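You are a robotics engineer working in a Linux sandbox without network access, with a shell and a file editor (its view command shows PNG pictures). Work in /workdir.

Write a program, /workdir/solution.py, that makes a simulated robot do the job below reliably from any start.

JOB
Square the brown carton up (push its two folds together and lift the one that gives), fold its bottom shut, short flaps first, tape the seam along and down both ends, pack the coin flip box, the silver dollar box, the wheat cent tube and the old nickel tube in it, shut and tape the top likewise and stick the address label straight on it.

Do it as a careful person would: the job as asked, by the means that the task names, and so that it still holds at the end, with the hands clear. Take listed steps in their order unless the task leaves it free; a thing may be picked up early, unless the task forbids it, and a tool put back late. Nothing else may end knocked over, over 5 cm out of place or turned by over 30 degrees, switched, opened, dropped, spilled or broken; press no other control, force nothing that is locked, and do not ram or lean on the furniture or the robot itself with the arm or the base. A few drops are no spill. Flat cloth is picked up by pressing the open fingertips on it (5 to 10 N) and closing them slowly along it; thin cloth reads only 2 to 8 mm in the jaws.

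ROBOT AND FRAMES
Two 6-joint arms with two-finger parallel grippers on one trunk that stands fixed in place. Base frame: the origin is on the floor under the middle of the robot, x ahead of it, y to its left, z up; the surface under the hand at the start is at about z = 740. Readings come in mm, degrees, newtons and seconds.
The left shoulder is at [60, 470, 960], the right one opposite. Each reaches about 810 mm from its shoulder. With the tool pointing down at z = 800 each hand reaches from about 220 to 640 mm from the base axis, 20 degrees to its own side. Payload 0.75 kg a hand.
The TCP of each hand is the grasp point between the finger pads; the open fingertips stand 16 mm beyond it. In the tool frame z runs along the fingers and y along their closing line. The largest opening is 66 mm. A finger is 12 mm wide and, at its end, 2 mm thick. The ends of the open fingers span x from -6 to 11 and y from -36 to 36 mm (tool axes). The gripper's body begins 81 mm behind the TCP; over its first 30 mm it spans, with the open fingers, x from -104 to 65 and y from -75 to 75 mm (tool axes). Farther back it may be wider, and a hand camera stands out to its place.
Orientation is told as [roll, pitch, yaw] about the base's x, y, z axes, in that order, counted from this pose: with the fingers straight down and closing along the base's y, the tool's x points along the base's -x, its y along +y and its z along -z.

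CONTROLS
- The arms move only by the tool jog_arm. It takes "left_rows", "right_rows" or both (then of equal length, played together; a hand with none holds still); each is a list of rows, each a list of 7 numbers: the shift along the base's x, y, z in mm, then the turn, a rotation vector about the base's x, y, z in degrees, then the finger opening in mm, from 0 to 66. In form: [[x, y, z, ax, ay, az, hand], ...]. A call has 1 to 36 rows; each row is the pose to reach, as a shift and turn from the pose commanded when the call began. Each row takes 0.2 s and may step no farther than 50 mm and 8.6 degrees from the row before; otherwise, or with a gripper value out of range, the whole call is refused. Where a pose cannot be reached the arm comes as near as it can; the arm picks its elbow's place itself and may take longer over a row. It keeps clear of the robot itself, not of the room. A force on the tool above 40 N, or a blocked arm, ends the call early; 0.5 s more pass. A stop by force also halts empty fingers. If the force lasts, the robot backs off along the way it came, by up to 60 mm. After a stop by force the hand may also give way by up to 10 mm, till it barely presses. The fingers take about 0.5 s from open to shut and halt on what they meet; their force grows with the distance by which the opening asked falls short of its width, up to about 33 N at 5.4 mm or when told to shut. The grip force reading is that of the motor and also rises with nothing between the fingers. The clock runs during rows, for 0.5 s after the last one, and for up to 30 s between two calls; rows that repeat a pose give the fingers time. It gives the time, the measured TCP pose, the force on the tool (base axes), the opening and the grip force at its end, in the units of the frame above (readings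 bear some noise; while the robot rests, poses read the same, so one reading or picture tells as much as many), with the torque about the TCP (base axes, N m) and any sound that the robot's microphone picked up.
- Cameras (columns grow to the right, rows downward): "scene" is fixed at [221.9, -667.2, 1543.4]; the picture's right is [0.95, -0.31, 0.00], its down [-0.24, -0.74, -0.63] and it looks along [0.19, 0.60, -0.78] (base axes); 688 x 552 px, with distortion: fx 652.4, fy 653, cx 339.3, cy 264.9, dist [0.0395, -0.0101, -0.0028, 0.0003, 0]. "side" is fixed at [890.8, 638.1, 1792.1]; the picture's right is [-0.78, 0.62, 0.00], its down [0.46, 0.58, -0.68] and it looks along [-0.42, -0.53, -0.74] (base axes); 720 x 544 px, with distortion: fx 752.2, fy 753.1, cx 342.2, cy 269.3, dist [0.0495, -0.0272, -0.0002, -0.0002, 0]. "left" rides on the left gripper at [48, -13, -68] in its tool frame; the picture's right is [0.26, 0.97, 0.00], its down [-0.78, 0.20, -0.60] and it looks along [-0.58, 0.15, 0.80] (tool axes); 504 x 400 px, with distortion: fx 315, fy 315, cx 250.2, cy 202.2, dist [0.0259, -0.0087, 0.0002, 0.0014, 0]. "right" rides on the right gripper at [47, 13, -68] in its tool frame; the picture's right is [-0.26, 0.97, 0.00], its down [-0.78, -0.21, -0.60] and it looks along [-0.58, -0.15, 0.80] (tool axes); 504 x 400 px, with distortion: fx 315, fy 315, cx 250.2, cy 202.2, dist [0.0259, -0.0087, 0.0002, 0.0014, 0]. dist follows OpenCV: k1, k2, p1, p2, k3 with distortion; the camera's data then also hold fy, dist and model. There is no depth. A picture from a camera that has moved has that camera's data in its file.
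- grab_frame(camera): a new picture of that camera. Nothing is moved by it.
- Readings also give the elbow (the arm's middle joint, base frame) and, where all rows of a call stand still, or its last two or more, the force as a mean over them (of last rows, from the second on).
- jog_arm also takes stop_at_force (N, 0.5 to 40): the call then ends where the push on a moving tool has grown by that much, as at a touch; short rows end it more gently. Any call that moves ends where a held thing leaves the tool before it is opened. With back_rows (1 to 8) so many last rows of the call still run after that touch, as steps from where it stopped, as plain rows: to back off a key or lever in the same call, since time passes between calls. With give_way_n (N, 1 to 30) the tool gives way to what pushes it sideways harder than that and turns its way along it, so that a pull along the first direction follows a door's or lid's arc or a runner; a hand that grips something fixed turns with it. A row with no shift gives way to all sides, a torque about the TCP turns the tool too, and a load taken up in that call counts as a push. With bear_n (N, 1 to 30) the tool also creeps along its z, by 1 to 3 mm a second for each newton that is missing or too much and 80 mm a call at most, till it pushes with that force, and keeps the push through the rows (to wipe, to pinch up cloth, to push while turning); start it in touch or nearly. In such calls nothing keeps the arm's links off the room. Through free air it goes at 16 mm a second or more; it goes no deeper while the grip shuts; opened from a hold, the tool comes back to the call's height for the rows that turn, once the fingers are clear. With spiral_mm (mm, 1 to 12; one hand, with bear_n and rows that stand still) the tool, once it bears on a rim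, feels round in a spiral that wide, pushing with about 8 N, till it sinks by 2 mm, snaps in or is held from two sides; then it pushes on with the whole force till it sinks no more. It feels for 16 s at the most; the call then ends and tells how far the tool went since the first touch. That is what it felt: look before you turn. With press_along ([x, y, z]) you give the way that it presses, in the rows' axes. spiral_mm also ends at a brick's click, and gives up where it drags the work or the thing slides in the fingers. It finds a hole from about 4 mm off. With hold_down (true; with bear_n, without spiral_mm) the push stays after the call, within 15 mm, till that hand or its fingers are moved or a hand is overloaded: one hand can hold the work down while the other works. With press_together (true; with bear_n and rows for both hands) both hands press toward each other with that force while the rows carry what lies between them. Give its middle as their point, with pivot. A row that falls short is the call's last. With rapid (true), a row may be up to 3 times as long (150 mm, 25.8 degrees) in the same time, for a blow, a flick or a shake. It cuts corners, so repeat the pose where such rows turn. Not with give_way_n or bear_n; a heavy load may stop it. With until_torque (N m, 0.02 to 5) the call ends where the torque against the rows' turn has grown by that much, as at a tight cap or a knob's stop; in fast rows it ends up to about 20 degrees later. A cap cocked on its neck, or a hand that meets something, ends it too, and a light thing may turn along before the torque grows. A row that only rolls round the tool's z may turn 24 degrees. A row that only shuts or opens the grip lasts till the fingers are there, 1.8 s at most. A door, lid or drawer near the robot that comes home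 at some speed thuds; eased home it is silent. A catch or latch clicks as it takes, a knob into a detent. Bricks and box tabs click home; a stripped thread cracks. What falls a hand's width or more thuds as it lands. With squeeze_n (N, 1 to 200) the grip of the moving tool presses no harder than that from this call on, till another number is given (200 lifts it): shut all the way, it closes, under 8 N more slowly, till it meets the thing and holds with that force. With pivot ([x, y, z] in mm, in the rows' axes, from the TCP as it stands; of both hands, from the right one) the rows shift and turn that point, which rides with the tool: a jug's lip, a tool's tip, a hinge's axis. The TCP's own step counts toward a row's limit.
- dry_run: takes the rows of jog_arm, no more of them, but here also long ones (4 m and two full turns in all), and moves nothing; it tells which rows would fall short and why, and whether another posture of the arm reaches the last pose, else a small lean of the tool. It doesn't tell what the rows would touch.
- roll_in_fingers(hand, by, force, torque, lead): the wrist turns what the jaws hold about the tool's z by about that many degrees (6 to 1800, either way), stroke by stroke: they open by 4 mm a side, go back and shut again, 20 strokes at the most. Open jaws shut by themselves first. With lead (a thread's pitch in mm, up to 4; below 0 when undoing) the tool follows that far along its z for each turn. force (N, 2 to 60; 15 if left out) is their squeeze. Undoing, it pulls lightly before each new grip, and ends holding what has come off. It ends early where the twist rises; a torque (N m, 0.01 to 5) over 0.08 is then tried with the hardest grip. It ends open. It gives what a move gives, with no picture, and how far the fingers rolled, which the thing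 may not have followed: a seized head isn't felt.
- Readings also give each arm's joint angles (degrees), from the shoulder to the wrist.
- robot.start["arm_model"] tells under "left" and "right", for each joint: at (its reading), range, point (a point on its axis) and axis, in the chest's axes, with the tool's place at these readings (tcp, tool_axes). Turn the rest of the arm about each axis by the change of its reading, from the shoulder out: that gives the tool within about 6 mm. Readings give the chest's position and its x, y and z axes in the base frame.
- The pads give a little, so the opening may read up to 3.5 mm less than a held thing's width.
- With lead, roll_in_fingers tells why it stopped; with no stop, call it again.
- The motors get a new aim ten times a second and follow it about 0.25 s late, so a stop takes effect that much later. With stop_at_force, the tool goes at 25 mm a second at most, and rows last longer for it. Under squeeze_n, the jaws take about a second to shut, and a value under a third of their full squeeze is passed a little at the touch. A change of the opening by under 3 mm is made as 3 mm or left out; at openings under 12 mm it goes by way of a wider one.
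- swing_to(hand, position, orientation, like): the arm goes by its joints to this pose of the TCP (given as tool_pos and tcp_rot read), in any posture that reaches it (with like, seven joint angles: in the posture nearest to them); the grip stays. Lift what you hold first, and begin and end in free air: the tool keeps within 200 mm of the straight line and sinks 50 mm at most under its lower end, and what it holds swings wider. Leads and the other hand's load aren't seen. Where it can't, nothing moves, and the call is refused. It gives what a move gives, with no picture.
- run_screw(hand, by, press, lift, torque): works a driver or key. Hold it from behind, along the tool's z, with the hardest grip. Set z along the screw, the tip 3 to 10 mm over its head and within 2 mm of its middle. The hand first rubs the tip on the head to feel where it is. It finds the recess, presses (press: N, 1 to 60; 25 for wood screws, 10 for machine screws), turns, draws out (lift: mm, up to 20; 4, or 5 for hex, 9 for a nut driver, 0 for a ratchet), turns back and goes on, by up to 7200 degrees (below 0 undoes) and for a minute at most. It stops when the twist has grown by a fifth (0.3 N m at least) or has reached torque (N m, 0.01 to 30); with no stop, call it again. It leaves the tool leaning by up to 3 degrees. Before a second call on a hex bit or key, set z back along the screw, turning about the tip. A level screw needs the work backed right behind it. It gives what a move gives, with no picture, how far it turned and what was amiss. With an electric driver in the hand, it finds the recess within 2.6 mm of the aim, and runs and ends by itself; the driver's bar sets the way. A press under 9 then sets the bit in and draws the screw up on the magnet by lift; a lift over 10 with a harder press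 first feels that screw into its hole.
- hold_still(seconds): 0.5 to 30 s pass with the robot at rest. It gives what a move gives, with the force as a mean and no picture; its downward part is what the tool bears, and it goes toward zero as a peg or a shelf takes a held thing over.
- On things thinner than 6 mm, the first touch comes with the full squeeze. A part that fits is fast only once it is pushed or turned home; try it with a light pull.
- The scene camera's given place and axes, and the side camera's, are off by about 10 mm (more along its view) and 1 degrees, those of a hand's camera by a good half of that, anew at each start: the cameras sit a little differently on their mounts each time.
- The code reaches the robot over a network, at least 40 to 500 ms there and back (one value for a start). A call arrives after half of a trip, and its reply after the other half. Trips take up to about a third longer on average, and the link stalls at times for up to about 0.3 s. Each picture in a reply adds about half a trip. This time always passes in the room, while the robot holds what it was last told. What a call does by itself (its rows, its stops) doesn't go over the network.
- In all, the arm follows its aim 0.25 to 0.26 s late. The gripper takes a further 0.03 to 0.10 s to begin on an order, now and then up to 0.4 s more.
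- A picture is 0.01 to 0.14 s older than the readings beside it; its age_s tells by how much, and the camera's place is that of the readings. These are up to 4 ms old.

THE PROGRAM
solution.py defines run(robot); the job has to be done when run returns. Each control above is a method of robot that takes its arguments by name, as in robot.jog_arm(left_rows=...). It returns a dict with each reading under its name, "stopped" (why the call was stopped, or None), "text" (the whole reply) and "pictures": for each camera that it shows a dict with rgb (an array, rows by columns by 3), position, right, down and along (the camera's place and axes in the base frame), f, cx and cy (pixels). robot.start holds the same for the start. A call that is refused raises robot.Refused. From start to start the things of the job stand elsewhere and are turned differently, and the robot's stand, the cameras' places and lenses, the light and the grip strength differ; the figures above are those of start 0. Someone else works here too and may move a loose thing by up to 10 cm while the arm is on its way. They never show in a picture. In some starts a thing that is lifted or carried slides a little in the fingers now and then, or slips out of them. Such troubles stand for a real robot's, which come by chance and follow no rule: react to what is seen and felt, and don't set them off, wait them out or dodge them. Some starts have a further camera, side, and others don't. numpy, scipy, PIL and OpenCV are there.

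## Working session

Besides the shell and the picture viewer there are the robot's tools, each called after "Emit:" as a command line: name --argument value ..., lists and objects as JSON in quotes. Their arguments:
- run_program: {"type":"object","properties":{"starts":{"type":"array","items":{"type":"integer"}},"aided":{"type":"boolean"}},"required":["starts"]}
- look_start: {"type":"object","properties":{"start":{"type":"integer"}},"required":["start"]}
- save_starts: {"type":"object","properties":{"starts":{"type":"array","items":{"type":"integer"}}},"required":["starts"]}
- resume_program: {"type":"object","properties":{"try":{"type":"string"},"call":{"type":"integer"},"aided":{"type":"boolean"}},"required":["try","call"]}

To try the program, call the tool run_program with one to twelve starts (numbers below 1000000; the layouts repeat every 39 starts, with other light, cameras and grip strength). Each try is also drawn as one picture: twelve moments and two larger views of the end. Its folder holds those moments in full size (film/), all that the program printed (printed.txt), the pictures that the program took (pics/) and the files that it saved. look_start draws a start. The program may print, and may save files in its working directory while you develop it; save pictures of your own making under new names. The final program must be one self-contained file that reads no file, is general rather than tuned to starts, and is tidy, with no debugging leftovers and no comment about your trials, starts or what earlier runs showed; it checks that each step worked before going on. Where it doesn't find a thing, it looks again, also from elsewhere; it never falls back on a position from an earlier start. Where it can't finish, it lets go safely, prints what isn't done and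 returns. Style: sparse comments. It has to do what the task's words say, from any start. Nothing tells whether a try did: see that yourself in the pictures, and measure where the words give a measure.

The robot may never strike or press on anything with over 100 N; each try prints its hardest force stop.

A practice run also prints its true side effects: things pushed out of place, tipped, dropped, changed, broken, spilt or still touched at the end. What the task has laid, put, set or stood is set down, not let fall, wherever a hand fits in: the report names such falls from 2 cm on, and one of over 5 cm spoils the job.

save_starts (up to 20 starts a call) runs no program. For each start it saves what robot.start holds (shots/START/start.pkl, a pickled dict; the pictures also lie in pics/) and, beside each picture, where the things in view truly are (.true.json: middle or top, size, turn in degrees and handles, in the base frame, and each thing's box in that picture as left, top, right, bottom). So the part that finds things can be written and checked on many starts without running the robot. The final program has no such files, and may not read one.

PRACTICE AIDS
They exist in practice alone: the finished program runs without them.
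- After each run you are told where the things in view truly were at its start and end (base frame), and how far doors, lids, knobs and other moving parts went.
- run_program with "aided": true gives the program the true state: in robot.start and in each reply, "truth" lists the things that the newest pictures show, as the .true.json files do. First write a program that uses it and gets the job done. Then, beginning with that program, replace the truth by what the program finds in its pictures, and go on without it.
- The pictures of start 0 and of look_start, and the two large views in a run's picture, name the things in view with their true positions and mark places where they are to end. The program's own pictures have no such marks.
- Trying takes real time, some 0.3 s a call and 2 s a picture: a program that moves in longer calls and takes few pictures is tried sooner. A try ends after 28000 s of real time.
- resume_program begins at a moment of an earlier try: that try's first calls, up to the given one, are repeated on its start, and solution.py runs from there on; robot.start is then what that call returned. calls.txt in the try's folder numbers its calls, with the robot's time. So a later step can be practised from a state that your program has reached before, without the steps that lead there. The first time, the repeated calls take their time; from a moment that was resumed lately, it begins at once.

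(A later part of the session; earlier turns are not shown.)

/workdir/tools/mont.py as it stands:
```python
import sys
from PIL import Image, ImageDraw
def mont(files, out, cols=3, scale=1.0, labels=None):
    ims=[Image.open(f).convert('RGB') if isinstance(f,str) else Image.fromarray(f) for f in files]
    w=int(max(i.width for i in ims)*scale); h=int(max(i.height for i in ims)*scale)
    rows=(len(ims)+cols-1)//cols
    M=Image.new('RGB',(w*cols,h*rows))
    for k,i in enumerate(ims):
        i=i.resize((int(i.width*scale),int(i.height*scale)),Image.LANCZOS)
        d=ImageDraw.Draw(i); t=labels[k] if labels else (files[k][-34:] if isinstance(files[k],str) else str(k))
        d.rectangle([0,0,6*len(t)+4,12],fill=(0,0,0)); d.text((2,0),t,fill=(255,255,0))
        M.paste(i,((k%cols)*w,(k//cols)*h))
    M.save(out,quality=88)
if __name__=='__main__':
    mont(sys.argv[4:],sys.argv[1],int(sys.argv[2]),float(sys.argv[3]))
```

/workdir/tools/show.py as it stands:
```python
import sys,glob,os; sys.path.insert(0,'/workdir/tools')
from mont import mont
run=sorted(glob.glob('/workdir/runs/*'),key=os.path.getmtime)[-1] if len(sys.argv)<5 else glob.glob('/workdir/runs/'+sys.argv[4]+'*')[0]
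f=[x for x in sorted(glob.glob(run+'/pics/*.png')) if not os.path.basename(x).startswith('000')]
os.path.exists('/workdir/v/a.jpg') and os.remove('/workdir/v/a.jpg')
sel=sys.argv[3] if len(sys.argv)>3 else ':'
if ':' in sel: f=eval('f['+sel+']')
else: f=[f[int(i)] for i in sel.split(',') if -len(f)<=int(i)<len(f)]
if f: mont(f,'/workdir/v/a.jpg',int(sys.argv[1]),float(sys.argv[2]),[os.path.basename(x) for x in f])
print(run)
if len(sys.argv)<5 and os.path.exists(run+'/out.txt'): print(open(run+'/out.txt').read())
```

Emit:
resume_program --try "034_start0" --call 92 --aided true

```text
start 0: the program ran to its end; ended at 151 s after 27 calls; force stops 0; side effects: none; picture: runs/035_start0/film.png
truly, at the start (base frame, mm): brown carton middle [442.0, -169.0, 742.0], turned -94.0 degrees; coin flip box middle [390.0, 138.0, 768.0], turned -101.0 degrees; brown carton inside top [400.0, -166.0, 818.0], turned -94.0 degrees; silver dollar box middle [300.0, 156.0, 761.0], turned -101.0 degrees; wheat cent tube middle [376.0, 288.0, 762.0], turned -101.0 degrees; old nickel tube middle [364.0, 229.0, 762.0], turned -101.0 degrees; address label middle [564.0, 96.0, 815.0], turned -111.0 degrees; goods board middle [360.0, 207.0, 744.0], turned -101.0 degrees; brown carton left bottom flap middle [362.0, -129.0, 748.0], turned to 0.0 degrees (shut 90.0, open 0.0); brown carton front bottom flap middle [356.0, -164.0, 742.0], turned to 0.0 degrees (shut 90.0, open 0.0); brown carton left wall middle [444.0, -134.0, 748.0], turned to 2.0 degrees (shut 90.0, open 0.0); brown carton back bottom flap middle [347.0, -313.0, 751.0], turned to 0.0 degrees (shut 90.0, open 0.0); brown carton back wall middle [433.0, -319.0, 751.0], turned to 178.0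 degrees (shut 90.0, open 0.0); label feeder middle [588.0, 87.0, 777.0], turned -111.0 degrees; brown carton left top flap middle [526.0, -139.0, 748.0], turned to 0.0 degrees (shut 90.0, open 0.0); brown carton right bottom flap middle [348.0, -349.0, 744.0], turned to -0.0 degrees (shut 90.0, open 0.0)
truly, at the end (base frame, mm): brown carton middle [470.0, -50.0, 864.0], turned 154.0 degrees; coin flip box middle [390.0, 140.0, 768.0], turned -102.0 degrees; brown carton inside top [436.0, -119.0, 906.0], turned 154.0 degrees; silver dollar box middle [300.0, 156.0, 761.0], turned -101.0 degrees; wheat cent tube middle [376.0, 288.0, 762.0], turned -101.0 degrees; old nickel tube middle [364.0, 229.0, 762.0], turned -101.0 degrees; address label middle [564.0, 96.0, 815.0], turned -111.0 degrees; brown carton right bottom flap middle [336.0, -71.0, 944.0], turned to 18.6 degrees (shut 90.0, open 0.0); brown carton back bottom flap middle [381.0, -177.0, 950.0], turned to -1.4 degrees (shut 90.0, open 0.0); brown carton front bottom flap middle [470.0, -50.0, 950.0], turned to -1.4 degrees (shut 90.0, open 0.0); brown carton right wall middle [325.0, -64.0, 864.0], turned to 81.1 degrees (shut 90.0, open 0.0); brown carton back wall middle [382.0, -177.0, 864.0], turned to 98.9 degrees (shut 90.0, open 0.0); brown carton left bottom flap middle [516.0, -156.0, 944.0], turned to 19.4 degrees (shut 90.0, open 0.0); brown carton right top flap middle [326.0, -64.0, 782.0], turned to -0.0 degrees (shut 90.0, open 0.0); brown carton left wall middle [526.0, -163.0, 864.0], turned to 81.1 degrees (shut 90.0, open 0.0); brown carton back top flap middle [382.0, -177.0, 778.0], turned to -1.1 degrees (shut 90.0, open 0.0)
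truly, parts that move: brown carton left bottom flap turns from 90 (shut) to 0 (open) degrees: 0 at the start, 0 to 42.4 on the way, 19.4 at the end; brown carton front bottom flap turns from 90 (shut) to 0 (open) degrees: 0 at the start, -5.1 to 0 on the way, -1.4 at the end; brown carton left wall turns from 90 (shut) to 0 (open) degrees: 2 at the start, 2 to 82.7 on the way, 81.1 at the end; brown carton back bottom flap turns from 90 (shut) to 0 (open) degrees: 0 at the start, -6.3 to 0.2 on the way, -1.4 at the end; brown carton back wall turns from 90 (shut) to 0 (open) degrees: 178 at the start, 97.3 to 178 on the way, 98.9 at the end; brown carton left top flap turns from 90 (shut) to 0 (open) degrees: 0 at the start, 0 to 0 on the way, 0 at the end; brown carton right bottom flap turns from 90 (shut) to 0 (open) degrees: -0 at the start, -0.4 to 41 on the way, 18.6 at the end; brown carton right wall turns from 90 (shut) to 0 (open) degrees: 78.4 at the start, 78.4 to 82.7 on the way, 81.1 at the end
SAVED h call 119
```

```bash
cd /workdir; python3 tools/show.py 3 0.55 -10,-9,-8,-7,-3,-2 | cut -c1-200
```

```text
/workdir/runs/035_start0
  qerr [-0.  -0.5  0.7  0.2 -0.4 -0. ]
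#98 t125.7 T54 r p[ 469.3 -135.1  932. ] e[ -4.4   1.5 -11.4] re[-0.8  1.1  0.5] F[-4.8 -5.8  0. ] w50.3 g0.6 
#99 LOOK brown carton[440, -36, 864] y152 t90, bb=-1, bt=1, bw=97, fb=-1, ft=1, lb=20, lt=0, lw=83, rb=18
#100 t128.1 T84 r p[ 467.1 -134.7  921.9] e[ 0.1 -3.2 -8. ] re[-0.8  0.6  0.1] F[-0.7 -1.3  5.5] w56.4 g0.5 
#101 LOOK brown carton[435, -33, 864] y152 t90, bb=-1, bt=1, bw=98, fb=-1, ft=2, lb=20, lt=0, lw=82, rb=18
#102 t130.3 T115 r p[ 479.9 -141.1  919.5] e[10.8 -8.  10.8] re[ 0.2 -1.7 -0.6] F[ 3.4  0.4 21.5] w56.4 g0.9 
#103 LOOK brown carton[446, -37, 873] y152 t91, bb=-1, bt=-1, bw=98, fb=-1, ft=3, lb=20, lt=0, lw=82, rb=18
#105 LOOK brown carton[435, -32, 864] y153 t90, bb=-1, bw=98, fb=-1, ft=2, lb=20, lt=0, lw=82, rb=18, rw=82
  qerr [-0.  -0.1  0.2 -0.4 -0.2  0. ]
#111 t142.5 T54 r p[343.  -80.7 935.6] e[ 2.4 -3.  -7.8] re[-0.9  0.2 -0.5] F[ 2.6  4.  -0.3] w50.3 g0.4 
#112 LOOK brown carton[462, -47, 864] y154 t90, bb=-2, bt=-0, bw=99, fb=-1, ft=1, lb=19, rb=19, rt=-0, rw=81
#113 t144.9 T84 r p[344.9 -84.6 923.2] e[-2.6 -2.  -6.8] re[-0.9  0.5  0.1] F[0.3 1.4 1.9] w56.4 g0.2 
#114 LOOK brown carton[468, -51, 864] y155 t90, bb=-1, bt=-0, bw=99, fb=-1, ft=1, lb=19, rb=19, rt=-0, rw=81
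#115 t147.1 T115 r p[338.3 -72.  921.2] e[-7.   9.1 12.5] re[ 1.5 -0.3  0.4] F[-0.8  2.6 26.7] w56.8 g1.4 
#116 LOOK brown carton[464, -39, 871] y155 t89, bb=-1, bt=-5, bw=99, fb=-1, ft=6, lb=19, rb=19, rt=-0, rw=81
#118 LOOK brown carton[470, -50, 864] y154 t90, bb=-1, bt=-1, bw=99, fb=-1, lb=19, lw=81, rb=19, rt=-0, rw=81
```

View /workdir/v/a.jpg

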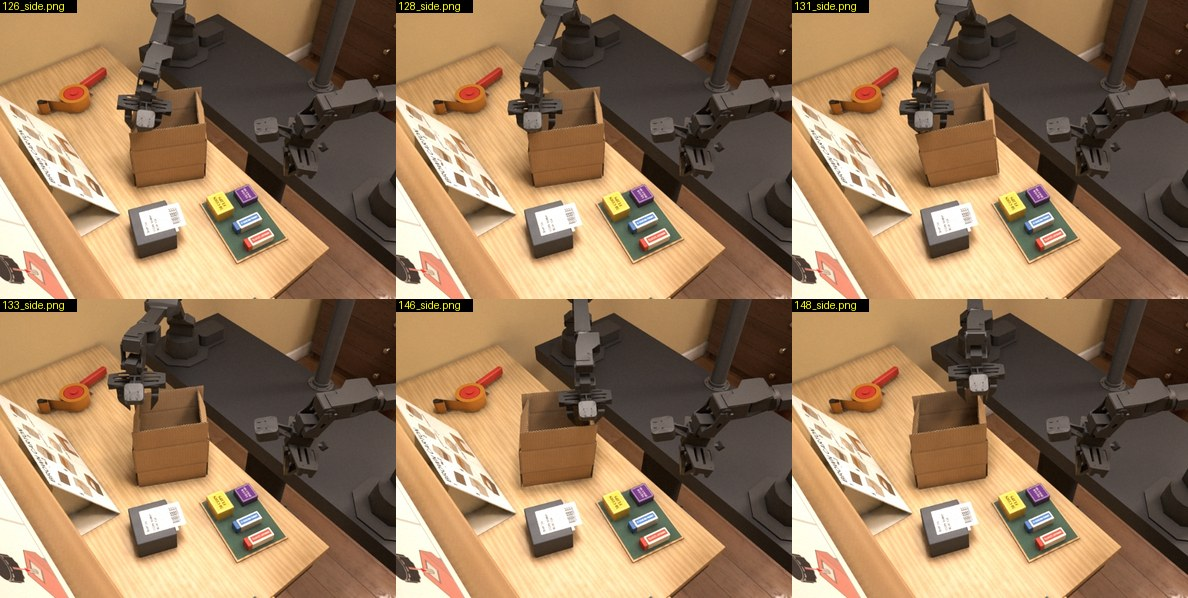

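```bash
cd /workdir; ls; ls dev tools; wc -l dev/*.py tools/*.py; cat dev/kin.py dev/bot.py
```

```text
dev
pics
runs
shots
solution.py
start0
tools
v
dev:
__pycache__
bot.py
fold.py
gun.py
kin.py
st_a.pkl
st_b.pkl
st_c.pkl
st_d.pkl
st_d0.pkl
st_e.pkl
st_f.pkl
st_g.pkl
st_g1.pkl
st_h.pkl
st_s.pkl
st_t.pkl
st_u.pkl

tools:
ba.py
crop.py
dry.py
fitarm.py
gunview.py
kp.py
lay.py
mont.py
ortho.py
show.py
  122 dev/bot.py
   18 dev/fold.py
   10 dev/gun.py
   58 dev/kin.py
   75 tools/ba.py
   13 tools/crop.py
   14 tools/dry.py
   39 tools/fitarm.py
   25 tools/gunview.py
    8 tools/kp.py
   24 tools/lay.py
   15 tools/mont.py
   18 tools/ortho.py
   11 tools/show.py
  450 total
import numpy as np
from scipy.spatial.transform import Rotation as Rot
D=np.pi/180
SIDE={'left':1,'right':-1}
DOWN=np.diag([-1.,1.,-1.])
LIM=np.array([[-175,175],[-104,70],[2,178],[-175,175],[-105,126],[-175,175]],float)
def rx(a): c,s=np.cos(a*D),np.sin(a*D); return np.array([[1,0,0],[0,c,-s],[0,s,c]])
def ry(a): c,s=np.cos(a*D),np.sin(a*D); return np.array([[c,0,s],[0,1,0],[-s,0,c]])
def rz(a): c,s=np.cos(a*D),np.sin(a*D); return np.array([[c,-s,0],[s,c,0],[0,0,1]])
def rpy(r): return rz(r[2])@ry(r[1])@rx(r[0])@DOWN
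def torpy(R): return Rot.from_matrix(R@DOWN).as_euler('xyz',degrees=True)
def rvec(R): return Rot.from_matrix(R).as_rotvec(degrees=True)
def rmat(v): return Rot.from_rotvec(np.asarray(v,float),degrees=True).as_matrix()
def V(*a): return np.array(a,float)
def unit(v): v=np.asarray(v,float); return v/np.linalg.norm(v)
def shoulder(h): return V(60,470*SIDE[h],960)
def joints(h,a):
    q=np.array(a,float)[[0,1,3,4,5,6]]
    if h=='left': q[[0,3,5]]*=-1
    return q
def like(h,q):
    q=np.array(q,float)
    if h=='left': q[[0,3,5]]*=-1
    return [float(x) for x in (q[0],q[1],0,q[2],q[3],q[4],q[5])]
def chain(h,q):
    S=shoulder(h); R=rz(q[0]); ax=[V(0,0,1),R[:,1]]; R=R@ry(q[1]); E=S+R@V(60,0,300)
    ax.append(R[:,1]); R=R@ry(q[2]); W=E+R[:,2]*300; ax.append(R[:,2]); R=R@rz(q[3]); ax.append(R[:,1])
    R=R@ry(q[4]); ax.append(R[:,2]); R=R@rz(q[5])
    return W+R[:,2]*200,R,np.array([S,S,E,W,W,W]),np.array(ax)
def fk(h,q): return chain(h,q)[:2]
def jac(h,q):
    p,R,P,A=chain(h,q); return np.vstack([np.cross(A,p-P).T,A.T])
L1=np.hypot(60,300); A1=np.arctan2(60,300)/D
def wrap(a): return (a+180)%360-180
def ik(h,p,R,near=None):
    w=p-R[:,2]*200-shoulder(h); r=np.hypot(w[0],w[1]); d=np.hypot(r,w[2])
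    c=(d*d-L1*L1-9e4)/(600*L1)
    if abs(c)>1: return None
    e=np.arccos(c)/D; q1=np.arctan2(w[1],w[0])/D
    u=np.arctan2(r,w[2])/D-np.arctan2(300*np.sin(e*D),L1+300*np.cos(e*D))/D
    q2=u-A1; q3=e+A1; M=(rz(q1)@ry(q2+q3)).T@R
    q5=np.arccos(np.clip(M[2,2],-1,1))/D
    q4=np.arctan2(M[1,2],M[0,2])/D if q5>1e-3 else 0.
    out=[]
    for a,b in((q4,q5),(wrap(q4+180),-q5)):
        N=(rz(a)@ry(b)).T@M; out.append(V(q1,q2,q3,a,b,np.arctan2(N[1,0],N[0,0])/D))
    ref=V(0,0,0,0,60,0) if near is None else near
    return out[0]
def margin(q):
    if q is None: return -99
    return min((q-LIM[:,0]).min(),(LIM[:,1]-q).min(),q[2]-20,q[4]-8)
def aim(h,p,tilt,spin=0,side=0):
    s=shoulder(h); az=np.arctan2(p[1]-s[1],p[0]-s[0])/D
    return rz(az+side)@ry(180-tilt)@rz(spin)
def grav(h,q):
    p,R,P,A=chain(h,q); S,E,W=P[0],P[2],P[3]
    ms=[(.8,S+.68*(E-S),1),(.8,E+.35*(W-E),2),(.12,E+.85*(W-E),3),(.3,W+R[:,2]*40,4),(.75,W+R[:,2]*100-R[:,0]*12,5)]
    return np.array([sum(m*9.81e-3*np.cross(c-P[j],V(0,0,-1))@A[j] for m,c,k in ms if k>=j) for j in range(6)])
import pickle,os,sys
from kin import *
np.set_printoptions(precision=1,suppress=True,linewidth=160)
SOFT=V(.13,.13,.1,.65,.42,1.8); KF=V(.76,.21,.21,.9,.43,2.); STICK=V(.07,.14,.1,.12,.14,.18)
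CAL={0:([.13,-.04,-.11,-.96,-.54,2.08],[-1.22,.25,-.06,2.27,.86,-.79]),18:([.45,-.14,.39,-.52,-.25,-2.01],[-.29,-.04,.11,1.63,-1.12,.69]),1:([-1.19,-.22,-.23,2.93,-.33,-1.68],[-1.69,.09,-.32,3.77,1.66,-.55])}
OUT=open('out.txt','a',buffering=1)
def say(*a): print(*a,file=OUT)
class Bot:
    dec=0
    def __init__(s,robot,cal=None):
        s.r=robot; s.last=robot.start; s.n=0; s.log=[]; s.verbose=True; s.truth={}
        s.off=dict(zip(SIDE,map(np.array,CAL[cal]))) if cal is not None else {h:np.zeros(6) for h in SIDE}
        s.qc={h:s.qread(h) for h in SIDE}; s.qd={h:s.qc[h]+s.off[h] for h in SIDE}; s.dir={h:np.zeros(6) for h in SIDE}; s.w={h:66. for h in SIDE}
        for t in robot.start.get('truth',[]): s.truth[t['name']]=t
    def save(s,name):
        pickle.dump({k:v for k,v in s.__dict__.items() if k not in('r','log')},open(f'/workdir/dev/st_{name}.pkl','wb')); print('SAVED',name,'call',s.n)
    def load(s,name): s.__dict__.update(pickle.load(open(f'/workdir/dev/st_{name}.pkl','rb')))
    def qread(s,h):
        q=joints(h,s.last[h+'_joint angles']); f=ik(h,np.array(s.last[h+'_tool_pos']),rpy(s.last[h+'_tcp_rot']),q)
        return f if f is not None and abs(f-q).max()<.4 else q
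    def q(s,h): return s.qread(h)+s.off[h]
    def pose(s,h): return fk(h,s.q(h))
    def F(s,h): return np.array(s.last.get(h+'_mean force',s.last[h+'_contact_force']))
    def goal(s,h): return fk(h,s.qd[h])
    def call(s,name,**k):
        s.n+=1; r=getattr(s.r,name)(**k)
        if 'left_tool_pos' in r: s.last=r
        return r
    def show(s,hs,tag=''):
        r=s.last
        for h in hs:
            p,R=s.pose(h); g,G=s.goal(h)
            say(f"#{s.n} t{r['t']} {tag} {h[0]} p{p} e{p-g} re{rvec(R@G.T)} F{np.array(r.get(h+'_mean force',r[h+'_contact_force']))} w{r[h+'_width']} g{r[h+'_finger_force']}",('STOP '+str(r['stopped'])) if r['stopped'] else '',*[l for l in r['text'].split('\n') if not l.startswith(('left_','right_','t:','chest','left joints','right joints','stopped','stops so far'))])
    def aimq(s,h,q,dirn,f=np.zeros(3)):
        tau=grav(h,q); return q-s.off[h]-SOFT*tau+KF*(jac(h,q)[:3].T@f/1000)+dirn*(STICK+.07*abs(tau)*V(0,1,1,0,0,0))
    def path(s,paths,step=25,turn=6,still=0,tag='',**opt):
        m=max(len(v) for v in paths.values()); rows={h:[] for h in paths}
        s.f=getattr(s,'f',{h:np.zeros(3) for h in SIDE}); cur={h:(*s.goal(h),s.w[h],s.f[h]) for h in paths}
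        for i in range(m):
            nx={}
            for h,v in paths.items():
                t=v[min(i,len(v)-1)]; nx[h]=(np.array(t[0],float),t[1],t[2] if len(t)>2 else cur[h][2],np.array(t[3],float) if len(t)>3 else np.zeros(3))
            n=max(max(1,int(np.ceil(np.linalg.norm(nx[h][0]-cur[h][0])/step-1e-6)),int(np.ceil(np.linalg.norm(rvec(nx[h][1]@cur[h][1].T))/turn-1e-6)),int(np.ceil(np.linalg.norm(nx[h][3]-cur[h][3])/3))) for h in paths)
            for h in paths:
                a,b=cur[h],nx[h]; rv=rvec(b[1]@a[1].T)
                rows[h]+=[(a[0]+(b[0]-a[0])*k/n,rmat(rv*k/n)@a[1],b[2],a[3]+(b[3]-a[3])*k/n) for k in range(1,n+1)]
            cur=nx
        plan={}
        for h in rows:
            rows[h]+=[rows[h][-1]]*still
            q=s.qd[h]; d=s.dir[h]; plan[h]=[]
            for p,R,w,f in rows[h]:
                q2=ik(h,p,R,q)
                if margin(q2)<0: raise RuntimeError(f'unreachable {h} {p} {torpy(R)} {q2}')
                d=np.clip(d+(q2-q)/.15,-1,1); q=q2; plan[h].append((q,d,s.aimq(h,q,d,f),w,f))
        return s.play(plan,tag,**opt)
    def jmove(s,h,*qs,step=35,turn=7,tag='jm',still=0):
        q=s.qd[h]; d=s.dir[h]; plan=[]; s.f=getattr(s,'f',{h:np.zeros(3) for h in SIDE})
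        for q1 in qs:
            q0=q; P=[fk(h,q0+(q1-q0)*t) for t in np.linspace(0,1,21)]
            n=int(np.ceil(max(1,abs(q1-q0).max()/turn,20*max(max(np.linalg.norm(a[0]-b[0])/step,np.linalg.norm(rvec(a[1]@b[1].T))/turn) for a,b in zip(P,P[1:])))))
            for k in range(1,n+1):
                q2=q0+(q1-q0)*k/n; d=np.clip(d+(q2-q)/.15,-1,1); q=q2; plan.append((q,d,s.aimq(h,q,d),s.w[h],np.zeros(3)))
        s.play({h:plan+plan[-1:]*still},tag); say('  qerr',s.q(h)-s.qd[h])
    def play(s,plan,tag='',**opt):
        N=len(list(plan.values())[0])
        for i in range(0,N,36):
            k={}
            for h in plan:
                p0,R0=fk(h,s.qc[h]); k[h+'_rows']=[]
                for q,d,qc,w,f in plan[h][i:i+36]:
                    p,R=fk(h,qc); k[h+'_rows'].append([float(x) for x in(*(p-p0),*rvec(R@R0.T),w)])
            r=s.call('jog_arm',**k,**opt)
            for h in plan: s.qd[h],s.dir[h],s.qc[h],s.w[h],s.f[h]=plan[h][min(i+35,N-1)]
            if s.verbose: s.show(plan,tag)
            for h in plan: s.log.append(dict(kind='move',h=h,qc=s.qc[h],q=s.qread(h),F=r.get(h+'_mean force',r[h+'_contact_force']),T=r[h+'_torque'],stop=r['stopped']))
            if r['stopped']:
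                for h in plan: s.qd[h]=s.q(h); s.dir[h]=np.zeros(6); s.qc[h]=s.qread(h); s.f[h]=np.zeros(3)
                if not opt: raise RuntimeError(r['stopped'])
                break
        return r
    def go(s,h,p=None,R=None,w=None,**k):
        g,G=s.goal(h)
        return s.path({h:[(g if p is None else p,G if R is None else R,s.w[h] if w is None else w)]},**k)
    def rel(s,h,d,**k): return s.go(h,s.goal(h)[0]+V(*d),**k)
    def grip(s,h,w,**k): return s.go(h,w=w,still=2,**k)
    def swing(s,h,p,R):
        q=ik(h,np.array(p,float),R)
        if margin(q)<0: raise RuntimeError(f'unreachable {h} {p} {q}')
        d=np.sign(q-s.qd[h]); qc=s.aimq(h,q,d); p,R=fk(h,qc)
        s.call('swing_to',hand=h,position=[float(x) for x in p],orientation=[float(x) for x in torpy(R)],like=like(h,qc))
        s.qd[h],s.dir[h],s.qc[h]=q,d,qc
        if s.verbose: s.show([h],'swing')
    def pic(s,c):
        r=s.call('grab_frame',camera=c); p=r['pictures'][c]
        for t in r.get('truth',[]): s.truth[t['name']]=t
        s.seen=[t['name'] for t in r.get('truth',[])]
        s.log.append(dict(kind='pic',n=s.n,cam=c,pic=p,q={h:s.q(h) for h in SIDE},last={k:v for k,v in s.last.items() if k not in('pictures','truth')},truth=r.get('truth')))
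        return p
    def look(s,*cams):
        seen=set()
        for c in cams or('side',): s.pic(c); seen|=set(s.seen)
        o=[]
        for n in sorted(seen):
            t=s.truth[n]
            if 'now' in t: o.append(''.join(x[0] for x in n[13:].split()[:2])+f"={t['now']:.{s.dec}f}")
            elif n in('brown carton','red tape gun'): o.append(f"{n}{[int(x) for x in t['centre']]} y{t['yaw']:.0f} t{t['tilt']}"+(' intool %s %s'%tuple(s.pose('right')[1].T@(np.array(x)-s.pose('right')[0]) for x in(t['handles'][0],t['centre'])) if 'handles' in t else ''))
            elif 'tape' in n: o.append(str(t))
        say(f'#{s.n} LOOK',', '.join(o))
    def dump(s): pickle.dump(s.log,open('log.pkl','wb'))
def frame(z,y):
    z=unit(z); y=unit(y-z*(z@y)); return np.stack([np.cross(y,z),y,z],1)
Z=V(0,0,1)
def low(R,w): return -min((R@V(x,y*(w/2+2),16))[2] for x in(-5,7) for y in(-1,1))
def hd(a): return V(np.cos(a*D),np.sin(a*D),0)
def lean(az,tilt,spin=0): return rz(az)@ry(180-tilt)@rz(spin)
def mount(h):
    s=SIDE[h]; r=unit([.26*s,.97,0]); a=unit([-.58,.15*s,.80]); return V(47.5,-13*s,-68),np.stack([r,unit(np.cross(a,r)),a],1)
def viewpose(h,eye,target,up):
    """tool pose that puts the hand camera at eye, the target in the upper middle of the picture"""
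    m,M=mount(h); a=unit(target-eye); r=unit(np.cross(a,up)); C=np.stack([r,np.cross(a,r),a],1)@rx(-12)
    R=C@M.T; R=Rot.from_matrix(R).as_matrix(); return eye-R@m,R
```

```bash
cd /workdir; cat dev/gun.py dev/fold.py; cat solution.py; cat tools/dry.py tools/show.py
```

```text
from bot import *
GT=lean(0,23); GP=V(56,0,0); ROLLER=V(233,-31.5,0)
def gunpose(roller,az,al):
    n=-hd(az); s=hd(az+90); u=s*np.cos(al*D)+Z*np.sin(al*D); G=np.stack([u,np.cross(n,u),n],1)
    return roller+G@(GP-ROLLER),G@GT,0
def pick(b,H,yaw):
    R=rz(yaw)@GT; p=H+rz(yaw)@GP
    b.swing('right',p+180*Z,R)
    b.path({'right':[(p+50*Z,R,50),(p,R)]},still=2); b.grip('right',0)
    b.path({'right':[(p+3*Z,R,0,3*Z),(p+260*Z,R,0,3*Z)]},step=20)
from bot import *
def fold(b,name,sg,Tsw,Tend,M,r=56,lat=0,watch=True):
    b.pic('side'); t=b.truth['brown carton '+name+' flap']; H=V(*t['pivot']); n=unit(np.cross(t['axis'],Z)); T0=t['now']; H=H+lat*np.cross(Z,n)
    def e(T): return Z*np.cos(T*D)+n*np.sin(T*D)
    def pin(T,r,w=0,f=V(0,0,0)): return (H+r*e(T),frame(-e(T),sg*e(T+90)),w,f)
    def tip(T,tl,w,k=1):
        R=frame(-e(tl),sg*e(tl+90)); p=H+(r-16)*e(T)-1.75*e(T+90); h=.25*np.cos(T*D)
        return (p-R@V(0,-sg*w/2,16),R,w,k*M/(r-16)*(h*n-Z)/(np.sin(T*D)+h*np.cos(T*D)))
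    g,G=b.goal('right'); p,R=pin(T0,97)[:2]; top=H[2]+115
    b.jmove('right',ik('right',V(*(.5*(g+p))[:2],top),R)); b.path({'right':[(p,R,30),pin(T0,r,30)]},still=1); b.grip('right',0)
    b.path({'right':[pin(t,r,0,-2*Z) for t in np.linspace(T0,Tsw,int((Tsw-T0)/5)+2)[1:]]})
    def rep(T):
        if watch: b.show(['right'],f'T{T}'); b.look('side')
    b.path({'right':[tip(Tsw+2*i,Tsw-5*i,w,min(1,.4*i)) for i,w in((1,13),(2,20),(3,28),(4,36),(5,44),(6,50))]},still=2); rep(Tsw+12)
    Ts=np.arange(Tsw+17,86,5)
    b.path({'right':[tip(T,max(0,Tsw-30-3*i),56) for i,T in enumerate(Ts)]},still=2); rep(Ts[-1])
    b.path({'right':[tip(T,0,56) for T in np.linspace(Ts[-1],Tend,6)[1:]]},still=2); rep(Tend)
    b.path({'right':[tip(Tend-25,0,56,0),(tip(Tend-25,0,56,0)[0]+85*Z,tip(Tend,0,56)[1],56)]},step=12); b.look('side')
import sys; sys.path.insert(0,'/workdir/dev')
from fold import *
def run(robot):
    b=Bot(robot,0); b.load('g1'); b.last=robot.start; b.verbose=False
    fold(b,'left bottom',1,42,115,350)
    fold(b,'right bottom',-1,42,115,350)
    b.pic('scene'); b.save('h'); b.dump()
import sys,pickle,json,os,runpy; sys.path.insert(0,'/workdir/dev'); os.chdir('/tmp')
import bot
from bot import *
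st=pickle.load(open('/workdir/shots/0/start.pkl','rb'))
class R: start=st
Bot.call=lambda s,name,**k:(setattr(s,'n',s.n+1),dict(st,stopped=None,text=''))[1]
Bot.qread=lambda s,h:(s.qd[h]-s.off[h]) if hasattr(s,'qd') else joints(h,st[h+'_joint angles'])
Bot.show=lambda *a,**k:0; Bot.save=lambda *a:0; Bot.dump=lambda s:print('dry ok',s.n,'calls')
def pic(s,c):
    s.n+=1; s.seen=[]
    for t in json.load(open('/workdir/shots/0/pics/000_side.true.json'))['things']: s.truth.setdefault(t['name'],t)
Bot.pic=pic
ld=Bot.load
runpy.run_path('/workdir/solution.py')['run'](R())
import sys,glob,os; sys.path.insert(0,'/workdir/tools')
from mont import mont
run=sorted(glob.glob('/workdir/runs/*'),key=os.path.getmtime)[-1] if len(sys.argv)<5 else glob.glob('/workdir/runs/'+sys.argv[4]+'*')[0]
f=[x for x in sorted(glob.glob(run+'/pics/*.png')) if not os.path.basename(x).startswith('000')]
os.path.exists('/workdir/v/a.jpg') and os.remove('/workdir/v/a.jpg')
sel=sys.argv[3] if len(sys.argv)>3 else ':'
if ':' in sel: f=eval('f['+sel+']')
else: f=[f[int(i)] for i in sel.split(',') if -len(f)<=int(i)<len(f)]
if f: mont(f,'/workdir/v/a.jpg',int(sys.argv[1]),float(sys.argv[2]),[os.path.basename(x) for x in f])
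print(run)
if len(sys.argv)<5 and os.path.exists(run+'/out.txt'): print(open(run+'/out.txt').read())
```

View /workdir/start0/pics/000_scene.png

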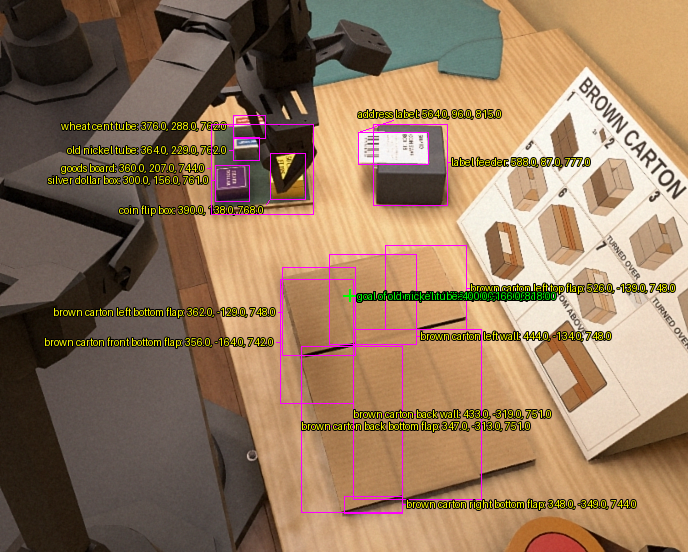

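```bash
cd /workdir; cat runs/034_start0/solution.py; cat runs/034_start0/out.txt | cut -c1-220; echo; cat runs/035_start0/out.txt | cut -c1-220; cat runs/030_start0/solution.py; ls runs/035_start0/pics runs/035_start0/film
```

```text
import sys; sys.path.insert(0,'/workdir/dev')
from bot import *
def run(robot):
    b=Bot(robot,0); b.load('d0'); b.last=robot.start; b.verbose=False
    def e(n,T): return Z*np.cos(T*D)+n*np.sin(T*D)
    def pin(H,n,T,r,sg,w=0,f=V(0,0,0)): return (H+r*e(n,T),frame(-e(n,T),sg*e(n,T+90)),w,f)
    for name,sg in(('right bottom',-1),('left bottom',1)):
        b.pic('side'); t=b.truth['brown carton '+name+' flap']; H=V(*t['pivot']); n=unit(np.cross(t['axis'],Z)); 
        say(H,n,ik('right',*pin(H,n,0,45,sg)[:2]),ik('right',*pin(H,n,45,45,sg)[:2]))
        p,R=pin(H,n,0,97,sg)[:2]
        b.path({'right':[(V(420,-170,1025),b.goal('right')[1],30),(p,R,30),pin(H,n,0,48,sg,30)]},still=1); b.grip('right',0); b.look('side')
        T0=0
        for T in(10,20,30,45):
            Ts=np.arange(T0+5,T+1,5); T0=T
            b.path({'right':[pin(H,n,t,48,sg,0,-2*Z) for t in Ts]},still=2); b.show(['right']); say(np.array(b.last['right_torque'])*100); b.look('side')
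        b.path({'right':[pin(H,n,t,48,sg,30) for t in(45,40,35)]+[pin(H,n,35,100,sg,30)]},still=1,step=12); b.rel('right',(0,0,40)); b.look('side')
        b.go('right',V(400,-170,1030),pin(H,n,0,45,sg)[1])
    b.pic('scene'); b.save('g'); b.dump()
[326. -61. 908.] [ 0.8 -0.7  0. ] [57.  27.4 71.3  0.  81.2  8.3] [ 36.6  32.3  77.3  44.   84.4 -22.2]
#63 LOOK brown carton[474, -59, 864] y150 t90, bb=0, bt=-0, bw=102, fb=0, ft=0, lb=0, rb=-0, rt=-0, rw=78
#64 t89.8  r p[333.  -67.8 955.4] e[ 0.7 -1.3  0.1] re[-0.2 -0.3 -0.1] F[4.  6.1 2.2] w2.4 g33.2 
[-34.   4.   4.]
#65 LOOK brown carton[474, -59, 864] y151 t90, bb=0, bt=-0, bw=101, fb=0, ft=1, lb=0, rb=9, rt=-0, rw=79
#66 t91.5  r p[338.6 -72.6 953.4] e[ 0.3 -0.8  0.2] re[-0.1 -0.2 -0.1] F[-0.9 -0.8  3.5] w2.4 g33.3 
[ -1. -35.  -9.]
#67 LOOK brown carton[475, -59, 864] y150 t90, bb=-1, bt=0, bw=101, fb=0, ft=1, lb=0, rb=18, rt=-0, rw=79
#68 t93.0  r p[344.9 -77.7 950.3] e[ 0.9 -0.9  0.8] re[-0.1 -0.4 -0. ] F[0.5 0.2 4.5] w2.4 g33.4 
[-35. -17.   1.]
#69 LOOK brown carton[475, -59, 864] y150 t90, bb=-3, bt=0, bw=101, fb=0, ft=1, lb=0, rb=27, rt=-0, rw=79
#70 t94.8  r p[352.2 -84.4 943.2] e[ 0.8 -1.   1.2] re[ 0.  -0.3 -0.1] F[0.8 0.2 5.2] w2.7 g32.8 
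[-41. -24.  10.]
#71 LOOK brown carton[474, -59, 864] y150 t90, bb=-6, bt=0, bw=101, fb=0, lb=0, lw=79, rb=41, rt=-0, rw=79
#74 LOOK brown carton[478, -62, 864] y150 t90, bb=-2, bt=0, bw=99, fb=0, lb=0, lw=81, rb=18, rt=-0, rw=81
[ 527. -177.  908.] [-0.8  0.6  0. ] [ 32.1  44.1  42.2   0.   93.7 -19. ] [ 50.4  38.   67.2 -46.1  78.9  10.4]
#79 LOOK brown carton[477, -62, 864] y151 t90, bb=-2, bt=0, bw=99, fb=0, ft=1, lb=0, lt=0, lw=81, rb=18
#80 t106.0  r p[ 521.  -172.8  956.3] e[ 0.5 -1.   1. ] re[ 0.1  0.1 -0.4] F[7.8 5.6 3.1] w2.4 g33.4 
[11. 22.  0.]
#81 LOOK brown carton[477, -62, 864] y151 t90, bb=-2, bt=0, bw=99, fb=0, ft=1, lb=9, lt=0, lw=81, rb=18
#82 t107.6  r p[ 514.4 -167.1  954.6] e[ 0.2 -0.4  1.5] re[ 0.3 -0.  -0.2] F[6.6 5.6 2.3] w2.4 g32.7 
[11. 29. -5.]
#83 LOOK brown carton[477, -61, 864] y151 t90, bb=-1, bt=0, bw=99, fb=-0, ft=1, lb=18, lt=0, lw=81, rb=18
#84 t109.2  r p[ 508.3 -161.9  951.3] e[0.  0.1 1.7] re[ 0.3  0.  -0.2] F[5.7 6.  2. ] w2.4 g33.1 
[23. 25.  0.]
#85 LOOK brown carton[476, -61, 864] y151 t90, bb=-1, bt=0, bw=99, fb=-2, ft=1, lb=28, lt=0, lw=81, rb=18
#86 t111.0  r p[ 499.7 -154.9  943.7] e[-0.9  0.7  1.7] re[ 0.3 -0.2  0.1] F[-0.2 -0.   4.7] w2.4 g33.3 
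[35. 18. 17.]
#87 LOOK brown carton[476, -60, 864] y151 t90, bb=-1, bw=99, fb=-5, ft=1, lb=42, lt=0, lw=81, rb=18, rw=81
#90 LOOK brown carton[470, -56, 864] y151 t90, bb=-1, bw=98, fb=-2, ft=1, lb=19, lt=0, lw=82, rb=18, rw=82

  qerr [-0.  -0.5  0.7  0.2 -0.4 -0. ]
#98 t125.7 T54 r p[ 469.3 -135.1  932. ] e[ -4.4   1.5 -11.4] re[-0.8  1.1  0.5] F[-4.8 -5.8  0. ] w50.3 g0.6 
#99 LOOK brown carton[440, -36, 864] y152 t90, bb=-1, bt=1, bw=97, fb=-1, ft=1, lb=20, lt=0, lw=83, rb=18
#100 t128.1 T84 r p[ 467.1 -134.7  921.9] e[ 0.1 -3.2 -8. ] re[-0.8  0.6  0.1] F[-0.7 -1.3  5.5] w56.4 g0.5 
#101 LOOK brown carton[435, -33, 864] y152 t90, bb=-1, bt=1, bw=98, fb=-1, ft=2, lb=20, lt=0, lw=82, rb=18
#102 t130.3 T115 r p[ 479.9 -141.1  919.5] e[10.8 -8.  10.8] re[ 0.2 -1.7 -0.6] F[ 3.4  0.4 21.5] w56.4 g0.9 
#103 LOOK brown carton[446, -37, 873] y152 t91, bb=-1, bt=-1, bw=98, fb=-1, ft=3, lb=20, lt=0, lw=82, rb=18
#105 LOOK brown carton[435, -32, 864] y153 t90, bb=-1, bw=98, fb=-1, ft=2, lb=20, lt=0, lw=82, rb=18, rw=82
  qerr [-0.  -0.1  0.2 -0.4 -0.2  0. ]
#111 t142.5 T54 r p[343.  -80.7 935.6] e[ 2.4 -3.  -7.8] re[-0.9  0.2 -0.5] F[ 2.6  4.  -0.3] w50.3 g0.4 
#112 LOOK brown carton[462, -47, 864] y154 t90, bb=-2, bt=-0, bw=99, fb=-1, ft=1, lb=19, rb=19, rt=-0, rw=81
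#113 t144.9 T84 r p[344.9 -84.6 923.2] e[-2.6 -2.  -6.8] re[-0.9  0.5  0.1] F[0.3 1.4 1.9] w56.4 g0.2 
#114 LOOK brown carton[468, -51, 864] y155 t90, bb=-1, bt=-0, bw=99, fb=-1, ft=1, lb=19, rb=19, rt=-0, rw=81
#115 t147.1 T115 r p[338.3 -72.  921.2] e[-7.   9.1 12.5] re[ 1.5 -0.3  0.4] F[-0.8  2.6 26.7] w56.8 g1.4 
#116 LOOK brown carton[464, -39, 871] y155 t89, bb=-1, bt=-5, bw=99, fb=-1, ft=6, lb=19, rb=19, rt=-0, rw=81
#118 LOOK brown carton[470, -50, 864] y154 t90, bb=-1, bt=-1, bw=99, fb=-1, lb=19, lw=81, rb=19, rt=-0, rw=81
import sys; sys.path.insert(0,'/workdir/dev')
from bot import *
def run(robot):
    b=Bot(robot,0); b.load('c'); b.last=robot.start; b.verbose=True; a=hd(-92); t=np.cross(Z,a)
    P=V(357,-142,892)-15*t; R=frame(t,-Z)
    say(ik('right',P,R),ik('right',P,frame(t,Z)))
    b.path({'left':[(V(350,300,1050),lean(-40,10))]})
    b.go('right',V(400,-330,1060),w=40); b.jmove('right',ik('right',P-45*t+130*Z,R))
    b.path({'right':[(P-45*t,R,40),(P,R,40)]},still=1); b.look('side'); b.grip('right',0); b.look('side')
    m=hd(-120); G=V(410,-110,964)+75*m; ax=np.cross(Z,t)
    b.path({'right':[(P+60*Z,R,0,.5*Z)]},step=15); b.look('side')
    b.path({'right':[(P+150*Z+30*t,rmat(45*ax)@R,0,.9*Z),(V(450,-175,1030),rmat(90*ax)@R,0,.9*Z),(G+50*Z,rz(-118)@rmat(90*ax)@R,0,.9*Z)]},step=15,turn=4,still=1); b.look('side')
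    b.go('right',G,step=8,still=1); b.look('side'); b.grip('right',40); b.rel('right',(0,0,80)); b.look('side','scene','right')
    for k,v in b.truth.items():
        if 'flap' in k or 'wall' in k: say(k[13:],v['centre'],v['pivot'],v['axis'],v['now'],k in b.seen)
    b.save('d'); b.dump()
runs/035_start0/film:
00_82s.png
01_87s.png
02_93s.png
03_98s.png
04_104s.png
05_111s.png
06_123s.png
07_130s.png
08_138s.png
09_147s.png
10_151s.png
11_151s.png

runs/035_start0/pics:
118_scene.json
118_scene.png
119_side.json
119_side.png
126_side.json
126_side.png
128_side.json
128_side.png
131_side.json
131_side.png
133_side.json
133_side.png
134_side.json
134_side.png
141_side.json
141_side.png
143_side.json
143_side.png
146_side.json
146_side.png
148_side.json
148_side.png
149_scene.json
149_scene.png
```

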